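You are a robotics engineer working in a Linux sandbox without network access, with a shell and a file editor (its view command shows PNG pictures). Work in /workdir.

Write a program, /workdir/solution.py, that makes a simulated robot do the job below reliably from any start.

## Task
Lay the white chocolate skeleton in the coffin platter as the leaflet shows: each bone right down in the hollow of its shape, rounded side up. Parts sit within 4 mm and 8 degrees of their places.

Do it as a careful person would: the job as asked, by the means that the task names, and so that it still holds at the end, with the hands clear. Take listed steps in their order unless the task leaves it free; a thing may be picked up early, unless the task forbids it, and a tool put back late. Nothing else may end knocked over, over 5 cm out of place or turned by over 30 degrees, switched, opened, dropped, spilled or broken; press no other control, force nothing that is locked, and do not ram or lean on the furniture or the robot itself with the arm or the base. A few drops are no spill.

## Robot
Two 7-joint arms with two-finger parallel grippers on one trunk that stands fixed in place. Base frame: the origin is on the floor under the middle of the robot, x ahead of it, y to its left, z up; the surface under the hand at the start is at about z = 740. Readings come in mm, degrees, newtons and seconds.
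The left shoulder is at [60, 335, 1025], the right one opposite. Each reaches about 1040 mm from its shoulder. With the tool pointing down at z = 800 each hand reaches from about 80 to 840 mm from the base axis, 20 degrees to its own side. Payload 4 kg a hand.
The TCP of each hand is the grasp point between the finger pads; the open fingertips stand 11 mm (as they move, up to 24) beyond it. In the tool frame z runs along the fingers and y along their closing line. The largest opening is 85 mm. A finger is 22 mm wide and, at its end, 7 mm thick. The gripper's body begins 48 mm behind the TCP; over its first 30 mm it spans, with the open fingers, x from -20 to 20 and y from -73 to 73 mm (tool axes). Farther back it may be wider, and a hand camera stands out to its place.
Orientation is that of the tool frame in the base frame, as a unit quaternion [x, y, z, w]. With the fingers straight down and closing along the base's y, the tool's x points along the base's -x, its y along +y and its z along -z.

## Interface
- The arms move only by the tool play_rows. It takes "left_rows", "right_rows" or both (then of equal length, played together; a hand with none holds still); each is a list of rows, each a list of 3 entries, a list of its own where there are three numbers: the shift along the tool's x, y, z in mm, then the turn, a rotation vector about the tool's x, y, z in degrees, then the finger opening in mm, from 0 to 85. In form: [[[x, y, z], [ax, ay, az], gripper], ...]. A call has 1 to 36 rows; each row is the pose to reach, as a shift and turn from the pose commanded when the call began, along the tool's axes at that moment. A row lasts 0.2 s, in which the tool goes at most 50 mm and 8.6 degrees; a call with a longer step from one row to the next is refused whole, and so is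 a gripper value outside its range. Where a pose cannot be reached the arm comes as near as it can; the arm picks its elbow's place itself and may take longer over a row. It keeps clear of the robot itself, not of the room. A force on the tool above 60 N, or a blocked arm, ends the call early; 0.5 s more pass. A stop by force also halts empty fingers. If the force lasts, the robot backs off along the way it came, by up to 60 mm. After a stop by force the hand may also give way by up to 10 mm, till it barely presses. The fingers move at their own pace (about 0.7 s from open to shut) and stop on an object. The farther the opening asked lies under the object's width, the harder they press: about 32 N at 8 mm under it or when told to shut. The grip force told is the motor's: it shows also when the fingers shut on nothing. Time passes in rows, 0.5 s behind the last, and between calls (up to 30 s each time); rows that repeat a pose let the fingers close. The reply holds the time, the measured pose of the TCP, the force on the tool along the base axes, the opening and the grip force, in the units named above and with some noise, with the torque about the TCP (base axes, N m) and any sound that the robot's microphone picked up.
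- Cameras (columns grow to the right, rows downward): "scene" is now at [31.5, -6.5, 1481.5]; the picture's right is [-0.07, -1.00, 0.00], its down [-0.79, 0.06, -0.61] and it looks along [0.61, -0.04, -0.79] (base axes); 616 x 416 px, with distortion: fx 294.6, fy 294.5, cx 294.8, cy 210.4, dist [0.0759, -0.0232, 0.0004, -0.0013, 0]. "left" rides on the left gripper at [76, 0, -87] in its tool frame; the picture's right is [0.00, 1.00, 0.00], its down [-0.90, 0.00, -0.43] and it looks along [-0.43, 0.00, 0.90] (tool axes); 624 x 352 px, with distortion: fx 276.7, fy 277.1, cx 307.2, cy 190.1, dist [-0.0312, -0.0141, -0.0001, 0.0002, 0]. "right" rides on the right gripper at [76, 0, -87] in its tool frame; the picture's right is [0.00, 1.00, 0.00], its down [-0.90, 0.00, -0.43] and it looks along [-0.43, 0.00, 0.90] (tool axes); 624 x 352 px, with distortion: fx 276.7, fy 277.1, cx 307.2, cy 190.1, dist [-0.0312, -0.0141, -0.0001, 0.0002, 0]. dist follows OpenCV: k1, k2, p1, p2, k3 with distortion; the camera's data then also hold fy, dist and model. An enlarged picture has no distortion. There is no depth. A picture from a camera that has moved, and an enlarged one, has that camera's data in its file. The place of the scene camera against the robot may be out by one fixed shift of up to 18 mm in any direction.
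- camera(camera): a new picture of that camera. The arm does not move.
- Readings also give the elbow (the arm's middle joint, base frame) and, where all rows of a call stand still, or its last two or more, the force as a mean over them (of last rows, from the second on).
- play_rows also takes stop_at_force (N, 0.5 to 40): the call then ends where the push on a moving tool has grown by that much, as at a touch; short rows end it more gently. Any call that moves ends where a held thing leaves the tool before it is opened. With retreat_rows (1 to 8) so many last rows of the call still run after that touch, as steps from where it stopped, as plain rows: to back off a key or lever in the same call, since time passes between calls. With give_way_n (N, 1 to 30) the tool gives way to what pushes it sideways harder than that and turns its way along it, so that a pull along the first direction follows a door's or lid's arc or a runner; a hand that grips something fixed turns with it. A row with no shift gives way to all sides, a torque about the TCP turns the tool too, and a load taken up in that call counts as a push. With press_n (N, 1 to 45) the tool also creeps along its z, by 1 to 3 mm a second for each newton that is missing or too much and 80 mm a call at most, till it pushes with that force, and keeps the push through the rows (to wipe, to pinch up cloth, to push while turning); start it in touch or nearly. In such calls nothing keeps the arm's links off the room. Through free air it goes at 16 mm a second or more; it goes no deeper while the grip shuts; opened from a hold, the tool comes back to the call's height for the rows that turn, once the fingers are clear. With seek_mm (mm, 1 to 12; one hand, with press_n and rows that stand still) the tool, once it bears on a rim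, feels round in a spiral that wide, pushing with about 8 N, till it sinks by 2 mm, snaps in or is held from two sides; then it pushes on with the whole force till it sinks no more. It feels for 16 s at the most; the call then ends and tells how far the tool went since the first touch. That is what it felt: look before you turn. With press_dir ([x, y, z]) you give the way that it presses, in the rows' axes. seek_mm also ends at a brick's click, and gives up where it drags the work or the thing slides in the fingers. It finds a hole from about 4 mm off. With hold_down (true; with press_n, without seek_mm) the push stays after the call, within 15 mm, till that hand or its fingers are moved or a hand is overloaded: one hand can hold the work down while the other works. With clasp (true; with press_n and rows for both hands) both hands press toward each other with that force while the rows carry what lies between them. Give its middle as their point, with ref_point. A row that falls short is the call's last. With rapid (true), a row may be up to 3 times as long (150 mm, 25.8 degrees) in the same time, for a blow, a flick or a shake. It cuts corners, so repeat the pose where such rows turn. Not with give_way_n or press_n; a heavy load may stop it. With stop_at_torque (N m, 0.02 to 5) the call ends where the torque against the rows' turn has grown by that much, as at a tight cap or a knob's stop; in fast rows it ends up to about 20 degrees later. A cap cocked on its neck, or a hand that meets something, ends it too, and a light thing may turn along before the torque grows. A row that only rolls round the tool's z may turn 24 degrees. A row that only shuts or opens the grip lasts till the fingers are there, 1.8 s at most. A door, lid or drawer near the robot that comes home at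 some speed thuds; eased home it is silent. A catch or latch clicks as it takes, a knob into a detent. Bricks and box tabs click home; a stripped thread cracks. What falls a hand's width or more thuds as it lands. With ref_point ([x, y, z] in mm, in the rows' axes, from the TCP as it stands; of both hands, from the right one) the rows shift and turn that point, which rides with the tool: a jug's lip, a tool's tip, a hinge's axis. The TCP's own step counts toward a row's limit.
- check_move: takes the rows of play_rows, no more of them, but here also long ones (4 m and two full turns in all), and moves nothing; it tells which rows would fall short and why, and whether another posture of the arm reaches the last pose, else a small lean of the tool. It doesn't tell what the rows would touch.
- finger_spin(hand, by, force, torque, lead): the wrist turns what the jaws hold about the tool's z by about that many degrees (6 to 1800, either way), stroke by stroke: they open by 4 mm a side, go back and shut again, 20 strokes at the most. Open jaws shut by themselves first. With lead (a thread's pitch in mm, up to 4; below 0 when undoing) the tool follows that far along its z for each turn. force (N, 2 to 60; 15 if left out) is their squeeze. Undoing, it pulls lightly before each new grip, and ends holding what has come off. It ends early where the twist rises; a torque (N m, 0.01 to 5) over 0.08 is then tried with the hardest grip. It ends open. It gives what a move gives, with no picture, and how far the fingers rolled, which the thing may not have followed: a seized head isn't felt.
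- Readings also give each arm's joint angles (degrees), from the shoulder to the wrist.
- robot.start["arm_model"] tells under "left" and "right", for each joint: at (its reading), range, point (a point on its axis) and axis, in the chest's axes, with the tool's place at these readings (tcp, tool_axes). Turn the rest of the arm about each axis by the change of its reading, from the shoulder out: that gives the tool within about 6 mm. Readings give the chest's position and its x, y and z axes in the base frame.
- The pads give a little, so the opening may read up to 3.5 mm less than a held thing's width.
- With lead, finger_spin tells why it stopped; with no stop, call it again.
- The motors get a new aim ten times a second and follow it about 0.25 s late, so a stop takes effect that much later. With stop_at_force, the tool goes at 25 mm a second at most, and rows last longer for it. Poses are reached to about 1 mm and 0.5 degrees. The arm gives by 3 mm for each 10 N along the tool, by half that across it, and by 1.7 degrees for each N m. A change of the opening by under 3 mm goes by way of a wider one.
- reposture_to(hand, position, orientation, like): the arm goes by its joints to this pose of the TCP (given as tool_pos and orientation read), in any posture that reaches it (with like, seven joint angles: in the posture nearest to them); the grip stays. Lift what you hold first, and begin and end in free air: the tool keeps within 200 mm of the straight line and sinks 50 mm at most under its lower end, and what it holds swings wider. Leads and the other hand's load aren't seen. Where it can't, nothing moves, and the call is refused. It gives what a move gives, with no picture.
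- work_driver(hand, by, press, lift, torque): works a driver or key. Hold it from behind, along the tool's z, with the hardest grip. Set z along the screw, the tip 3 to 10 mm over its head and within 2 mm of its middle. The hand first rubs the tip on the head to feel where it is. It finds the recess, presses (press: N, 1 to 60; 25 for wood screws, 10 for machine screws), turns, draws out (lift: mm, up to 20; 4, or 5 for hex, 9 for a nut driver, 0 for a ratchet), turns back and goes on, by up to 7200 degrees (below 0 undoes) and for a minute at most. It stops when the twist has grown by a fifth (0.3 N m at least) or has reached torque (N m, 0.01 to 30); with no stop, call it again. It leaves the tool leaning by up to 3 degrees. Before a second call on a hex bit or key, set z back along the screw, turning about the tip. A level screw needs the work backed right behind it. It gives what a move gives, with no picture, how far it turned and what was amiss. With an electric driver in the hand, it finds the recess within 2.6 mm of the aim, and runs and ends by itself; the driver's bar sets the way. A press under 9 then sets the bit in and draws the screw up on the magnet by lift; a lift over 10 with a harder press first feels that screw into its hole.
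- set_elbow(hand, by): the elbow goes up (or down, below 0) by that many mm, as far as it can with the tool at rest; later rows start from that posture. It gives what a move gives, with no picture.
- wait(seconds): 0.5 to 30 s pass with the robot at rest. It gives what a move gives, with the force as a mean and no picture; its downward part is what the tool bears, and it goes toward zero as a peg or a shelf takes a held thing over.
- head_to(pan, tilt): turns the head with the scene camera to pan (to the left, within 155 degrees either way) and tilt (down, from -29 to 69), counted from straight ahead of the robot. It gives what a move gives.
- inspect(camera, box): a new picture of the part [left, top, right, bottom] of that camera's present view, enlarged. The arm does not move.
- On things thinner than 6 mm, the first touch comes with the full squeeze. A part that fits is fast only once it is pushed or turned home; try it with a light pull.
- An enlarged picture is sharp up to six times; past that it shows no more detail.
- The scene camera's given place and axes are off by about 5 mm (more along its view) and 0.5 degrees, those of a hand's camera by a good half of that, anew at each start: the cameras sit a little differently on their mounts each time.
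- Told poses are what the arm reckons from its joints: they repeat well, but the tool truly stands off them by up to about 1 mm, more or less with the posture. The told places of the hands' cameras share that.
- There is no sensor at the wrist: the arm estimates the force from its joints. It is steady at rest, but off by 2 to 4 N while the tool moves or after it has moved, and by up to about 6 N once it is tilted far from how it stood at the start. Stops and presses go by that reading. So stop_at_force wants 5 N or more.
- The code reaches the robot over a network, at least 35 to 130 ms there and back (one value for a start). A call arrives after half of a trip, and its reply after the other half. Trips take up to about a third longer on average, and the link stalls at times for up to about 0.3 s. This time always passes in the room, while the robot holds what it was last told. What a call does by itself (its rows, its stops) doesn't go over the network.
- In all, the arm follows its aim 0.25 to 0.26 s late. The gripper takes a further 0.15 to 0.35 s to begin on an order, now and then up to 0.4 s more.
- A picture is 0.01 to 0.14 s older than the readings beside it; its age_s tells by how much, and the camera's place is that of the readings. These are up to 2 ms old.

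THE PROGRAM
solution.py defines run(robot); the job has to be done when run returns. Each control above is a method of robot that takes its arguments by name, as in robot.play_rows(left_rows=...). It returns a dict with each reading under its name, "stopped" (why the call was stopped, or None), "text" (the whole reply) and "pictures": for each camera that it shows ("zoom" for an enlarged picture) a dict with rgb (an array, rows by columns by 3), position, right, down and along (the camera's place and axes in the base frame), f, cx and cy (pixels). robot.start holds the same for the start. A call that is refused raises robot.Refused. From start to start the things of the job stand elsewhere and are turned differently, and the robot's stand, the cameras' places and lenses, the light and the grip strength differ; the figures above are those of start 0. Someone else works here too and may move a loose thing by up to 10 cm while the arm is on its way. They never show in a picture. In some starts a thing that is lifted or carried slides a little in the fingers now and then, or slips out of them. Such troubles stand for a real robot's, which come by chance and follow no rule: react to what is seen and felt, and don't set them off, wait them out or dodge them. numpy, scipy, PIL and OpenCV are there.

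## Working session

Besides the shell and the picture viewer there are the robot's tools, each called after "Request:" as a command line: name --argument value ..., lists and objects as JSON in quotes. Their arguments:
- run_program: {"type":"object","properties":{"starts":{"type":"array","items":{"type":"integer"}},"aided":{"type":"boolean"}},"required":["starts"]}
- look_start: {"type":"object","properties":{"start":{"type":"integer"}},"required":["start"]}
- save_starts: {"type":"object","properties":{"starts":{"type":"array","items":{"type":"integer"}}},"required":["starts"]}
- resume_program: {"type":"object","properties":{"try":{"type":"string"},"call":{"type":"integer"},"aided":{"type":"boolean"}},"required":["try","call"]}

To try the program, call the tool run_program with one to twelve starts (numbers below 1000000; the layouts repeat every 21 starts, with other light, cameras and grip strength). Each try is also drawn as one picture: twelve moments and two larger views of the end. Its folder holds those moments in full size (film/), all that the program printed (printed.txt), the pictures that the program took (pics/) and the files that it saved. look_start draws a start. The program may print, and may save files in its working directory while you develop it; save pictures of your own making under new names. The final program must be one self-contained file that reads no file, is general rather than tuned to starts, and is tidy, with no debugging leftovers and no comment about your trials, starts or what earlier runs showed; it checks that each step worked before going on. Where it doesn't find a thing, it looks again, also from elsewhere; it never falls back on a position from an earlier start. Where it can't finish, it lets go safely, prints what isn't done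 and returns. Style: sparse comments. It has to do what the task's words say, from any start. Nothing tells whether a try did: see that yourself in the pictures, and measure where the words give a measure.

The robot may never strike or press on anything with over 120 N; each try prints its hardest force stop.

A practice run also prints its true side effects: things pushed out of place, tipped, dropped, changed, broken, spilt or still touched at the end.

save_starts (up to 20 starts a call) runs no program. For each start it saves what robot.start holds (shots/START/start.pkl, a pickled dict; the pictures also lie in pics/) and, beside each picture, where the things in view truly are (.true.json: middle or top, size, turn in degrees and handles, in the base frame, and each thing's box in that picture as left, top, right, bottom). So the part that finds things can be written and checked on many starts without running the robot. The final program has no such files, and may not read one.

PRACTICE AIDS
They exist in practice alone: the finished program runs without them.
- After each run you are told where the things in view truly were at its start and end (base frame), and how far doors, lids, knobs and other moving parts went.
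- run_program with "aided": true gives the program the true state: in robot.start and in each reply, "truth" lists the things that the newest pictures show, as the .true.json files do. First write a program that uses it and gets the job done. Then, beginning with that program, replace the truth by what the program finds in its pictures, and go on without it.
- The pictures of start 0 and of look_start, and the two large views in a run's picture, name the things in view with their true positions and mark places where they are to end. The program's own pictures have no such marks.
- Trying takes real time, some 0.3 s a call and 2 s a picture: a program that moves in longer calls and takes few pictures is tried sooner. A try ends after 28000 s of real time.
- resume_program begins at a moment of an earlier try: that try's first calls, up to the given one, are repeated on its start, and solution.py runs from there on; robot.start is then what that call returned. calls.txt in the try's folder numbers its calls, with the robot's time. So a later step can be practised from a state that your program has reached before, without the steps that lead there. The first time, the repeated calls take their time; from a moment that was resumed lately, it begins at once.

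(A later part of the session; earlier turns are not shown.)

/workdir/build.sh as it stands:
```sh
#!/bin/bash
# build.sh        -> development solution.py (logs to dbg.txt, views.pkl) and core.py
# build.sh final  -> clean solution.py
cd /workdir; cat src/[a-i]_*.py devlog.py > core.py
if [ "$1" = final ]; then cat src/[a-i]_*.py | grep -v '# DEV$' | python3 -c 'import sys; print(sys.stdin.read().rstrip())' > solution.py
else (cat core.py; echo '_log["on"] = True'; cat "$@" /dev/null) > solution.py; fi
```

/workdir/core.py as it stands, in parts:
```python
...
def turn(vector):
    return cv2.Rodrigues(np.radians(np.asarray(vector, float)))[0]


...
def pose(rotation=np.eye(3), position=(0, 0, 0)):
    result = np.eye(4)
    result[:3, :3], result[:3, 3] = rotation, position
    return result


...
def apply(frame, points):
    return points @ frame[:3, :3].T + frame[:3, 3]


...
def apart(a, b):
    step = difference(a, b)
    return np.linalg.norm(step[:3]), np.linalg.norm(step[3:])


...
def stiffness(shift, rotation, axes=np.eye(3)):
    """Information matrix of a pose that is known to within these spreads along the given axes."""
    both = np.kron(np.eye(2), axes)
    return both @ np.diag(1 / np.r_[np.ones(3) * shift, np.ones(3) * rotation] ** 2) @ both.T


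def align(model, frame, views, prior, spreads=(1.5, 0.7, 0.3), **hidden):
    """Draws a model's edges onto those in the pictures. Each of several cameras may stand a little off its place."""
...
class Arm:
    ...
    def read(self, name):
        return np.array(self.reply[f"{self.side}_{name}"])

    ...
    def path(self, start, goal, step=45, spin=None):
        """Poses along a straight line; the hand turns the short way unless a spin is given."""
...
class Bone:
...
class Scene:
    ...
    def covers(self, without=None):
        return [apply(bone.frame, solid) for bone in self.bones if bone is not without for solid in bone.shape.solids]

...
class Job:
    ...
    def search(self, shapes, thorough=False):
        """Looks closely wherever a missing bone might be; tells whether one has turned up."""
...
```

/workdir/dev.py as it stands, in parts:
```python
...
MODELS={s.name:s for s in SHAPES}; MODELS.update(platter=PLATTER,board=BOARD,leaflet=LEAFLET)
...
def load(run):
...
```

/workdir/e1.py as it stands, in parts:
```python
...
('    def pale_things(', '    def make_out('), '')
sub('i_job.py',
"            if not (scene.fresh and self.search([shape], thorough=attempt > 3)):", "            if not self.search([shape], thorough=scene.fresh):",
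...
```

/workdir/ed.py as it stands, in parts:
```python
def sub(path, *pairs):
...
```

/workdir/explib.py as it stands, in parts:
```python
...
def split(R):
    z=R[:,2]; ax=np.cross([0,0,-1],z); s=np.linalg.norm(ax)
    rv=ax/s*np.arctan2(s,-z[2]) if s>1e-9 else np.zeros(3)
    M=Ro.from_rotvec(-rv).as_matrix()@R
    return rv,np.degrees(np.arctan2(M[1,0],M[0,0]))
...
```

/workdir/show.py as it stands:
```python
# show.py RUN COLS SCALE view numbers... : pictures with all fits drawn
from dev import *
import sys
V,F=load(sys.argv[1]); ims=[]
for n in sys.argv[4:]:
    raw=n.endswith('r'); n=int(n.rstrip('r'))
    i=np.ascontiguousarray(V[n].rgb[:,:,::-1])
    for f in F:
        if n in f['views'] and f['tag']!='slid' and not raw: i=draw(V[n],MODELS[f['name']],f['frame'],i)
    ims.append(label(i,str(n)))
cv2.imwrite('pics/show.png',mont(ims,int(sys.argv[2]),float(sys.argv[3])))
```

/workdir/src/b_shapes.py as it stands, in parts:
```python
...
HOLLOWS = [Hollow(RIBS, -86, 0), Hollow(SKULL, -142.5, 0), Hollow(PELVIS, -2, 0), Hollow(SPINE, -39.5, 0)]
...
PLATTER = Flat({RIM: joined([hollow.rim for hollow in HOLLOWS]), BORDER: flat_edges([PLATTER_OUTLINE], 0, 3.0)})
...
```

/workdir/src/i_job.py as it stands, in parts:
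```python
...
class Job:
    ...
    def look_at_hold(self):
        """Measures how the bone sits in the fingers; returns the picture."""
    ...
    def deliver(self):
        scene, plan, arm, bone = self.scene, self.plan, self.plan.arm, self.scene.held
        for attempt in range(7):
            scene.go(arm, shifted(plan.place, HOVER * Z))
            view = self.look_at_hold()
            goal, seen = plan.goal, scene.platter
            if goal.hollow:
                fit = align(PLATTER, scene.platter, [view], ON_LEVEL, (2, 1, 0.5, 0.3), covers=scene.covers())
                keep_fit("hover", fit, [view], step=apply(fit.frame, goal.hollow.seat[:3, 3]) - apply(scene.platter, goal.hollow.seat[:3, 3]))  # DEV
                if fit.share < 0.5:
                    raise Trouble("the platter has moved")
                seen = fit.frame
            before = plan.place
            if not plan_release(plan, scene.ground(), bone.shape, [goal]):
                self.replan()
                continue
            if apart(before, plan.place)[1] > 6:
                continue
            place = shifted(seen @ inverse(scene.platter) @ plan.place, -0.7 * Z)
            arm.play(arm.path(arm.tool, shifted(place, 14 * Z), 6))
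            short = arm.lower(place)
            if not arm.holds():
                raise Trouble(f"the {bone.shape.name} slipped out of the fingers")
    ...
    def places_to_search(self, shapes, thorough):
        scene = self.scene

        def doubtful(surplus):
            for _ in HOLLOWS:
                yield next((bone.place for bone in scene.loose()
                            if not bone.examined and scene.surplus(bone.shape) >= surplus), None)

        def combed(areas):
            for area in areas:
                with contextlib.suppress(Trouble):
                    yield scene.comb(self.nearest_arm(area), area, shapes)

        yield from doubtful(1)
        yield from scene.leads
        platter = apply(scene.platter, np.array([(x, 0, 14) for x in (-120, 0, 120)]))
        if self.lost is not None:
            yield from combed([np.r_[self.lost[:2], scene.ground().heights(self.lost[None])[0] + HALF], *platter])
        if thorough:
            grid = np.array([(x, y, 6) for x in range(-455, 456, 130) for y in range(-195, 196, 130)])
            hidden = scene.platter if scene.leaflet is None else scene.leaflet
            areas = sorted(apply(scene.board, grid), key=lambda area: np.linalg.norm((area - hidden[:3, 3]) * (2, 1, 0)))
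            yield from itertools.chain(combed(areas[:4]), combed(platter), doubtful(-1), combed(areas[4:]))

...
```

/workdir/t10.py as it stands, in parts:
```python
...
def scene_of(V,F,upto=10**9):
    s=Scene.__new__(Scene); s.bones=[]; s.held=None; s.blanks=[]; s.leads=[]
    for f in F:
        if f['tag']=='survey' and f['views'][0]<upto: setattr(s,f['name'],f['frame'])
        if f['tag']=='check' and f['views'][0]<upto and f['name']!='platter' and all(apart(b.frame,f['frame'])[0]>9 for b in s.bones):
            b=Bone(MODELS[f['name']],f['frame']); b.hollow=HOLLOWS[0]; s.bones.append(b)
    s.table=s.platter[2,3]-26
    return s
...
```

View /workdir/pics/ends.png

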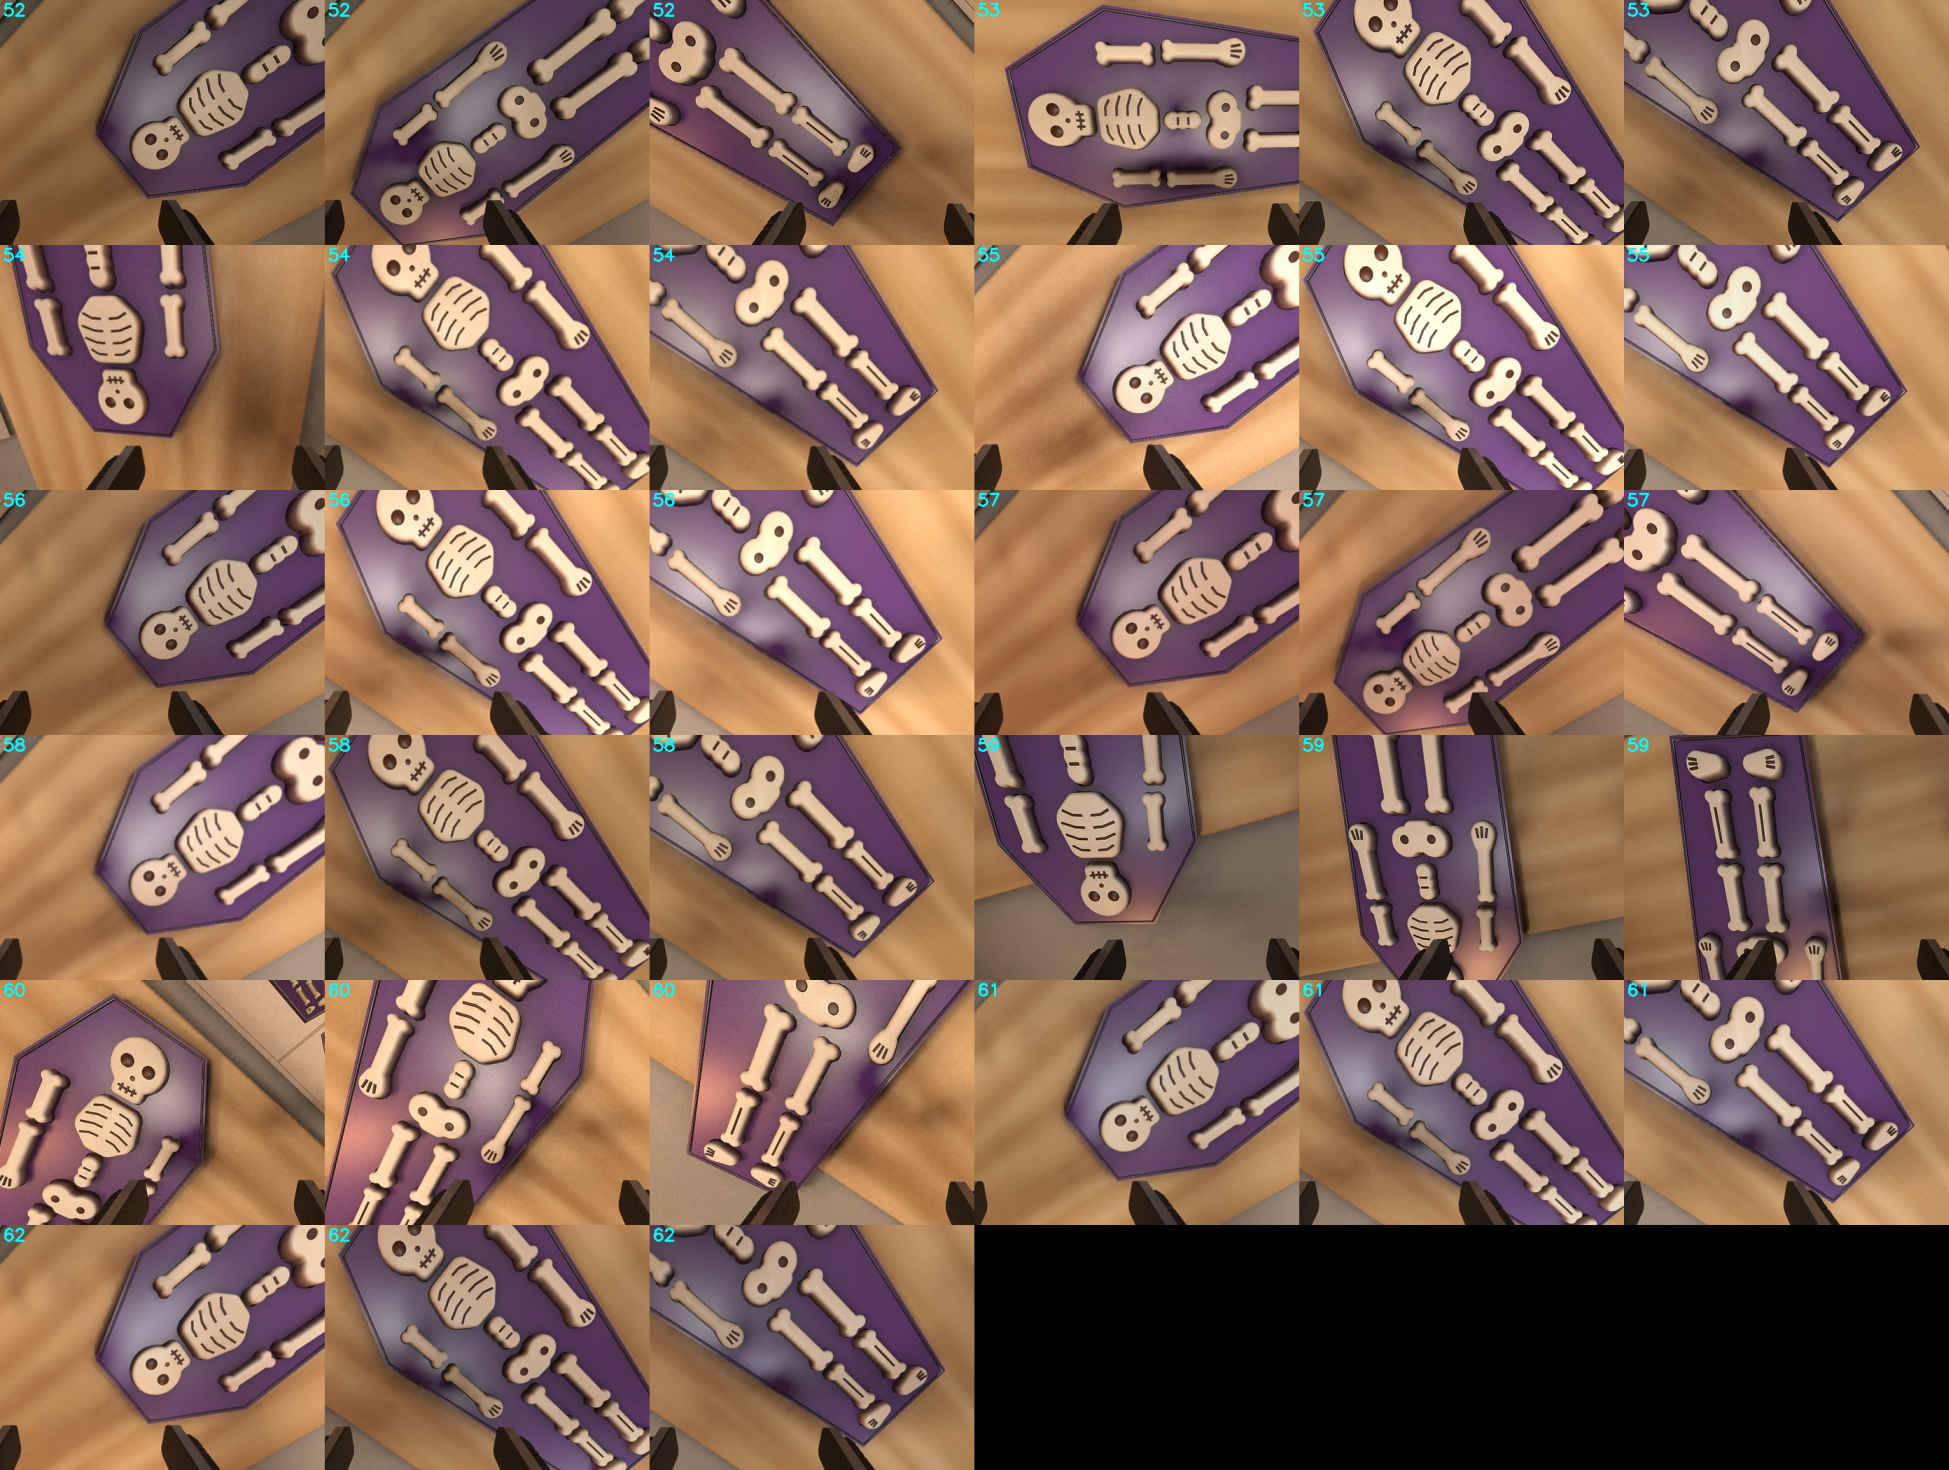

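```bash
cd /workdir; f(){ awk -v a=$2 -v b=$3 '{n=substr($2,2)+0} n>=a&&n<=b' runs/$1/dbg.txt | sed -E 's/ +/ /g; s/\[ /[/g' | cut -c1-$4; }; f 016_start53 222 246 165 | grep -v slid; echo; f 016_start56 280 297 175 | grep -v slid; echo; f 016_start62 276 290 150 | grep -v -E "play|survey"
```

```text
422 c222 left play 17 [369.32 -1.71 787.5 ] [-0.22 0.21 -0.2 -0.09 -0.17 -0.05] [91.5 49.7 33.5 107.1 17.6 34.6 -112.2] [-1.2 3.5 0.3] 56.2 0.1 287.3 None []
422 c223 FIT pregrasp [65] upper arm bone [380.4 5. 748.4] yaw 119.9 tilt 90.0 score 110/100 share 1.0 step [0.87 -0.23 0.01 -0.02 0.01 -0.06]
425 c224 left play 8 [369.66 -1.76 765.52] [-0.46 -0.14 0.38 -0.09 -0.17 -0.05] [91.2 52.5 33.1 107.1 17. 32.2 -113.1] [0.8 2.5 -0.6] 56.2 0.1 289.6 None []
426 c225 left play 2 [369.66 -1.76 765.52] [-0.46 -0.14 0.58 -0.13 -0.03 -0.07] [91.2 52.5 33.1 107.1 17. 32.2 -113.1] [1. 2.6 -0.7] 44.1 12.9 291.1 None []
428 c226 left play 4 [369.64 -1.87 787.6 ] [-0.34 -0.53 -0.6 -0.1 -0.06 -0.03] [91.6 49.8 33.6 107. 17.3 34.6 -111.9] [0.1 0.8 1.4] 44.1 13.2 292.5 None []
437 c228 left play 29 [377.94 -12.12 786.89] [0.26 0.02 -0.09 -0.09 0.12 0.14] [57.3 67.7 -7.2 57.7 25.7 96.8 20.6] [-0.6 2.3 0.8] 44.1 12.6 298.9 None []
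438 c229 FIT held [66] upper arm bone [378.2 3.1 771.8] yaw 0.1 tilt 9.9 score 28/87 share 0.6 step [0.6 0.26 0. 0. 0.05 -0.12]
443 c231 left play 10 [377.86 -3.41 787.71] [0.14 0.11 -0.11 0.21 0.13 -0.15] [50.7 55.4 -11. 76.8 24.1 75.6 19.4] [-0.1 2.7 -0.8] 44.1 13.3 301.9 None []
444 c232 FIT held [67] upper arm bone [378.1 3.1 771.8] yaw -0.2 tilt 9.8 score -30/90 share 0.42 step [0.29 -0.33 0. -0. 0.12 0.04]
447 c234 left play 10 [378.04 -11.38 787.21] [0.26 0.68 -0.31 -0.27 0.07 0.1 ] [57.3 67.6 -7.2 58. 25.7 96.7 20.5] [-0.1 2.2 0.5] 44.1 13.4 304.9 None []
448 c235 FIT held [68] upper arm bone [378.2 3.9 772. ] yaw 0.1 tilt 10.1 score 38/80 share 0.79 step [-0.05 0.05 0. 0. 0.04 -0.14]
453 c237 left play 10 [377.96 -3.92 788.3 ] [0.44 0.02 -0.2 0.06 -0.05 -0.08] [50.5 55. -11. 77.3 24. 74.9 19.5] [-1.3 0.5 -1.8] 44.1 13.1 307.8 None []
453 c238 FIT held [69] upper arm bone [378.8 3.5 771.9] yaw 0.0 tilt 9.9 score -19/85 share 0.46 step [0.2 -0.36 0.01 0.01 0.13 -0.24]
458 c240 left play 10 [377.91 -10.72 787.09] [-0.21 -0.38 0.31 -0.08 0.2 0.27] [57.2 67.5 -7.2 58. 25.6 96.7 20.8] [-1.3 1.9 0. ] 44.1 13.1 310.8 None []
459 c241 FIT held [70] upper arm bone [377.9 3.3 772.6] yaw 0.2 tilt 10.0 score 40/79 share 0.71 step [-0.01 0.01 0.01 -0. 0.05 0.09]
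464 c243 left play 10 [377.77 -3.06 787.65] [0.03 0.26 0.55 0.03 -0.02 -0.08] [50.7 55.1 -10.9 77.2 24.1 75.3 19.4] [0.8 2.6 0.2] 44.1 12.8 313.8 None []
465 c244 FIT held [71] upper arm bone [378.4 3.7 772.8] yaw -0.1 tilt 9.8 score -30/90 share 0.43 step [0.21 -0.47 0.01 -0. 0.11 0.05]
469 c246 left play 9 [377.87 -10.48 787.91] [-0.27 -0.32 0.09 -0.15 0.15 -0.06] [55.9 64.3 -8.1 62.8 25.1 91.5 20. ] [-1.3 2.2 0.5] 44.1 12.7 316.6 None []

562 c280 left play 11 [595.36 -16.64 813.7 ] [0.44 -0.46 -0.2 -0.11 -0.08 0.05] [35.4 56.8 6.3 58.1 -5.8 65.3 -119.5] [-1.1 0.5 -1.2] 10.9 19.2 362.8 None []
563 c281 FIT held [86] forearm [596. -22. 790.9] yaw -90.3 tilt 0.2 score 95/103 share 0.91 step [0.29 -0.37 -0.01 -0.01 0.08 0.28]
564 c281 FIT hover [86] platter [652.5 -43.7 766. ] yaw -89.4 tilt 0.0 score 94/144 share 0.85 step [1.46 -0.64 0. ]
566 c282 left play 2 [597.1 -17.5 804.91] [0. 0.4 -0.21 -0.03 -0.09 -0.07] [35.4 57.6 6.5 58.2 -6.1 64.4 -120.1] [-1.9 -0.7 -0.2] 10.9 19.1 364.3 None []
569 c283 left play 7 [597.1 -17.5 790.91] [-0.6 1. 5.59 -0.11 -0.01 -0.07] [35.4 58. 6.5 58.8 -6.2 63.3 -119.9] [-1.2 1.3 -1.1] 10.9 19.1 366.2 stopped in row 6 (left hand): t
570 c284 left play 3 [596.5 -16.5 812.91] [0.1 -1.4 0.19 0.08 -0.08 0. ] [35.6 57. 6.7 57.8 -6.2 65.3 -120.1] [-0.3 1.3 -2. ] 10.9 19.2 367.4 None []
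573 c286 left play 6 [595.7 -16.87 813.61] [0.8 -0.73 0.19 -0.03 -0.1 0.09] [35.6 56.9 6.6 57.8 -6.2 65.4 -119.7] [-1.1 -0.4 -0.8] 10.9 19.0 369.3 None []
574 c287 FIT held [87] forearm [596.9 -22.1 790.7] yaw -89.9 tilt 0.2 score 95/103 share 0.92 step [0.04 0. -0.01 -0.01 -0.02 0.02]
574 c287 FIT hover [87] platter [652.3 -43.3 766. ] yaw -89.5 tilt 0.0 score 100/137 share 0.88 step [1.26 -0.18 0. ]
576 c288 left play 2 [596.86 -17.13 804.94] [0.44 -0.97 -0.34 -0.14 0.3 0.01] [35.4 57.9 6.7 57.4 -6.5 65.3 -119.9] [-0.7 2.2 -0.5] 10.9 19.1 370.8 None []
579 c289 left play 7 [596.86 -17.13 790.94] [1.04 -0.67 6.86 -0.3 0.13 0.18] [35.4 58.3 6.6 57.9 -6.7 64.2 -119.8] [0.2 1.8 1.6] 10.9 19.5 372.6 stopped in row 6 (left hand): 
581 c290 left play 3 [597.94 -17.8 812.94] [-0.84 -0.6 -0.04 0.65 0.01 -0.16] [35.8 57.4 7.1 56.9 -6.4 66.3 -120.2] [-1.9 -0.1 -1.7] 10.9 19.1 373.8 None []
584 c292 left play 6 [595.65 -16.96 813.64] [-0.25 -0.14 -0.04 0.27 0.05 0.07] [35.8 57. 7. 57.7 -6.3 65.8 -119.7] [-0.6 -0.2 -0.5] 10.9 19.5 375.8 None []
585 c293 FIT held [88] forearm [595.5 -21.2 790.6] yaw -89.9 tilt 0.2 score 95/103 share 0.93 step [-0.01 0. -0.01 -0.01 -0.03 -0.02]
585 c293 FIT hover [88] platter [651.9 -42.9 766. ] yaw -89.7 tilt 0.0 score 111/132 share 0.92 step [0.95 0.42 0. ]
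586 c294 left play 2 [596.6 -16.63 804.96] [0. -0.37 -0.36 0.24 0.04 -0.23] [35.8 57.7 7. 57.8 -6.4 65. -119.6] [-2.1 -0.6 -0.4] 10.9 19.5 377.2 None []
590 c295 left play 7 [596.6 -16.63 790.96] [-0.5 0.23 0.84 0.08 0.04 -0.23] [35.7 58.5 7. 58.7 -6.6 63.3 -119.4] [-1.1 2.2 1.5] 10.9 18.8 379.2 None []
592 c296 left play 2 [596.6 -16.63 790.96] [-0.5 0.13 0.24 0.16 -0.04 -0.23] [35.7 58.5 7. 58.8 -6.6 63.1 -119.4] [-2.3 0.5 0.5] 23.2 0.1 380.6 None []
594 c297 left play 4 [596.54 -16.61 812.99] [-0.04 0.11 0.31 0.14 -0.03 -0.2 ] [35.8 57. 7.2 57.7 -6.5 65.7 -119.5] [-0.9 1.2 -0.3] 23.2 0.0 382.0 None []

494 c281 FIT recognise [82, 80, 84] thigh bone [832.4 53.3 748.3] yaw 89.7 tilt 79.8 score 23/430 share 0.52 2nd -3
499 c281 FIT recognise [83, 81, 85] thigh bone [832.4 12. 748.3] yaw 89.6 tilt 79.7 score 7/424 share 0.5 2nd -7
499 c281 TROUBLE the forearm is not where it was
510 c284 board contrast 0.69
515 c287 FIT spot [89] forearm [468.4 -8.3 747.9] yaw -109.6 tilt 1.2 score 160/180 share 0.99 2nd 140 size 182 tries 1
516 c287 FIT spot [89] foot [469.6 99.7 748.3] yaw -132.6 tilt 1.0 score 63/103 share 0.88 2nd 50 size 85 tries 1
519 c288 FIT spot [90] shin bone [503.3 -369.8 757.9] yaw -139.3 tilt 0.8 score 137/170 share 0.94 2nd 106 size 166 tries 1
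520 c289 FIT spot [91] foot [505.1 -191.3 759. ] yaw -178.1 tilt 1.0 score 66/103 share 0.83 2nd 53 size 106 tries 1
522 c290 FIT spot [92] thigh bone [615.4 190.1 759. ] yaw -98.0 tilt 173.3 score 131/223 share 0.9 2nd 110 size 230 tries 1
524 c290 FIT spot [92] shin bone [719.1 250.6 756.3] yaw -78.2 tilt 1.5 score 86/161 share 0.76 2nd 36 size 178 tries 3
```

```bash
cd /workdir; python3 show.py 016_start56 2 1.1 86r 86; grep -E "calibrated|misfit" runs/016_start56/dbg.txt | sed -E 's/ +/ /g' | cut -c1-190 | head -1; python3 - <<'E'
import glob,re,numpy as np
for d in sorted(glob.glob('runs/01[56]*')):
    S=[np.array(re.search(r'step \[([^\]]*)',l)[1].split(),float)[:2] for l in open(d+'/dbg.txt') if 'FIT hover' in l]
    sh=[float(re.search(r'share (\S+)',l)[1]) for l in open(d+'/dbg.txt') if 'FIT hover' in l]
    n=np.linalg.norm(S,axis=1); print(d[-2:],'%.1f/%.1f/%.2f'%(n.mean(),n.max(),min(sh)),end='; ')
E
```

```text
40 c42 calibrated [650.79 -43.65 766. ] -90.05 [ 0.22 -4.09 2.29 -0.38 -0.2 0.03] [-3.6 -0.75 -1.76 -0.46 -0.01 -0.17] [-0.96 -8.58 15.71 -0.35 0.12 -0.11]
42 0.8/1.4/0.86; 43 0.7/1.2/0.91; 44 0.9/1.8/0.88; 45 1.1/1.6/0.88; 46 0.7/1.3/0.94; 47 0.8/1.3/0.98; 48 0.9/1.3/0.85; 49 1.0/1.5/0.92; 50 0.7/1.0/0.99; 51 0.7/1.3/0.97; 52 0.7/1.1/0.97; 53 0.9/1.5/0.92; 54 0.8/1.4/0.90; 55 0.7/1.9/0.93; 56 1.2/1.9/0.85; 57 0.7/1.0/0.98; 58 0.5/1.2/0.95; 59 0.7/1.3/0.85; 60 0.7/1.1/0.93; 61 0.7/1.1/0.96; 62 0.7/0.9/0.95; 
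```

View /workdir/pics/show.png

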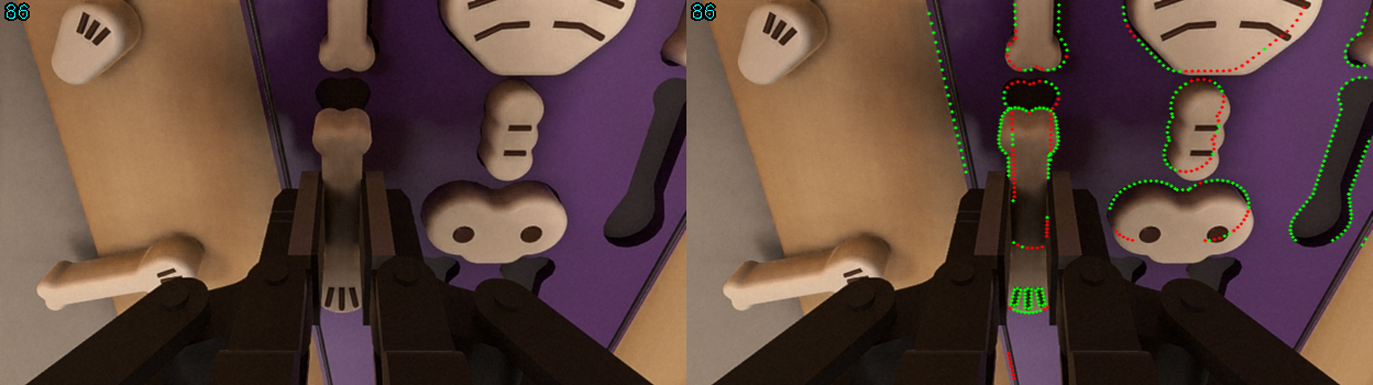

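```bash
cd /workdir; cat > t18.py <<'E'
from t10 import *
import sys,glob,os,re,collections
E=collections.defaultdict(list); tags=[]
for d in sorted(glob.glob('runs/'+sys.argv[1])):
    V,F=load(os.path.basename(d)); L=open(d+'/dbg.txt').read().split('\n')
    for k,f in enumerate(F):
        if f['tag']=='hover' and F[k+1]['tag']=='check':
            v=V[f['views'][0]]; held=F[k-2]; m=MODELS[held['name']]
            i=next(i for i,l in enumerate(L) if f'FIT hover [{v.number}]' in l)
            used=np.array(re.search(r'step \[([^\]]*)',L[i])[1].split(),float)
            err=np.array(re.findall(r'\[([^\]]*)\]',L[i+2])[1].split(),float)
            h=min([h for h in HOLLOWS if h.shape is m],key=lambda h:apart(f['frame']@h.seat,held['frame'])[0]); c=h.seat[:3,3]
            cal=re.search(r'calibrated \[([^\]]*)\] (\S+)','\n'.join(L)); P=pose(turn(float(cal[2])*Z),np.array(cal[1].split(),float))
            got=min([g for g in F[k+2:k+4] if g['tag']=='check' and g['name']==m.name],key=lambda g:apart(g['frame'],held['frame'])[0])
            seat=got['frame'][:3,3]-apply(F[k+1]['frame'],c)
            ideal=apply(f['frame'],c)+err[:3]-seat
            s=scene_of(V,F,v.number); s.bones.append(Bone(m,held['frame'])); cov=s.covers()
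            E['none'].append(apply(P,c)-ideal); E['used'].append(apply(f['frame'],c)-ideal); E['half'].append((apply(f['frame'],c)+apply(P,c))/2-ideal); E['0.75'].append((3*apply(f['frame'],c)+apply(P,c))/4-ideal)
            E['toolerr'].append(err[:3]); E['seat'].append(seat)
            for name,pr in dict(z1=stiffness((5,5,1),(.01,.01,2)),yaw=stiffness((5,5,.02),(.01,.01,.05)),zt=stiffness((5,5,1),(.2,.2,2)),zyaw=stiffness((5,5,.5),(.01,.01,.05))).items():
                E[name].append(apply(align(PLATTER,P,[v],pr,(2,1,.5,.3),covers=cov).frame,c)-ideal)
for k,e in E.items():
    n=np.linalg.norm(np.array(e)[:,:2],axis=1); print(k,len(n),'rms %.2f p95 %.2f max %.2f'%(np.sqrt((n**2).mean()),np.percentile(n,95),n.max()))
E
(python3 t18.py '015*' > o1.txt 2>&1 &); python3 t18.py '016*' > o2.txt 2>&1; sleep 3; paste o1.txt o2.txt
```

```text
none 140 rms 0.95 p95 1.58 max 2.24	none 154 rms 0.95 p95 1.60 max 2.32
used 140 rms 0.49 p95 0.81 max 1.79	used 154 rms 0.61 p95 1.24 max 1.50
half 140 rms 0.61 p95 1.06 max 1.92	half 154 rms 0.68 p95 1.28 max 1.58
0.75 140 rms 0.51 p95 0.87 max 1.85	0.75 154 rms 0.61 p95 1.21 max 1.48
toolerr 140 rms 0.54 p95 0.88 max 1.25	toolerr 154 rms 0.48 p95 0.80 max 1.22
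seat 140 rms 0.62 p95 1.02 max 1.23	seat 154 rms 0.60 p95 1.00 max 1.25
z1 140 rms 0.52 p95 0.88 max 1.80	z1 154 rms 0.57 p95 1.06 max 1.43
yaw 140 rms 0.49 p95 0.82 max 1.80	yaw 154 rms 0.60 p95 1.17 max 1.51
zt 140 rms 0.52 p95 0.86 max 1.81	zt 154 rms 0.57 p95 1.04 max 1.45
zyaw 140 rms 0.51 p95 0.86 max 1.80	zyaw 154 rms 0.57 p95 1.05 max 1.43
```

```bash
cd /workdir; cat > e2.py <<'E'
from ed import sub
sub('i_job.py',
'''            view = self.look_at_hold()
            goal, seen = plan.goal, scene.platter
            if goal.hollow:
                fit = align(PLATTER''','''            goal, seen = plan.goal, scene.platter
            if goal.hollow:
                view = self.look_at_hold()
                fit = align(PLATTER''',
'''                seen = fit.frame
''','''                seen = fit.frame
            elif attempt < 2:
                self.look_at_hold()
''',
'''            hidden = scene.platter if scene.leaflet is None else scene.leaflet
''','''            hidden = (scene.platter if scene.leaflet is None else scene.leaflet)[:3, 3]
''',
'(area - hidden[:3, 3])','(area - hidden)')
E
python3 e2.py; ./build.sh final; python3 lint.py; grep -n -i -E "note\(|keep\(|keep_fit|truth|open\(|pickle|DEV|sleep" solution.py; python3 -c "import solution; print('imports ok')"; rm -rf src_v7; cp -r src src_v7; cp solution.py final_v7.py
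```

```text
undefined []
1839 lines
imports ok
```

```bash
cd /workdir; cmp solution.py final_v7.py && echo "solution.py is the clean build"
```

```text
solution.py is the clean build
```

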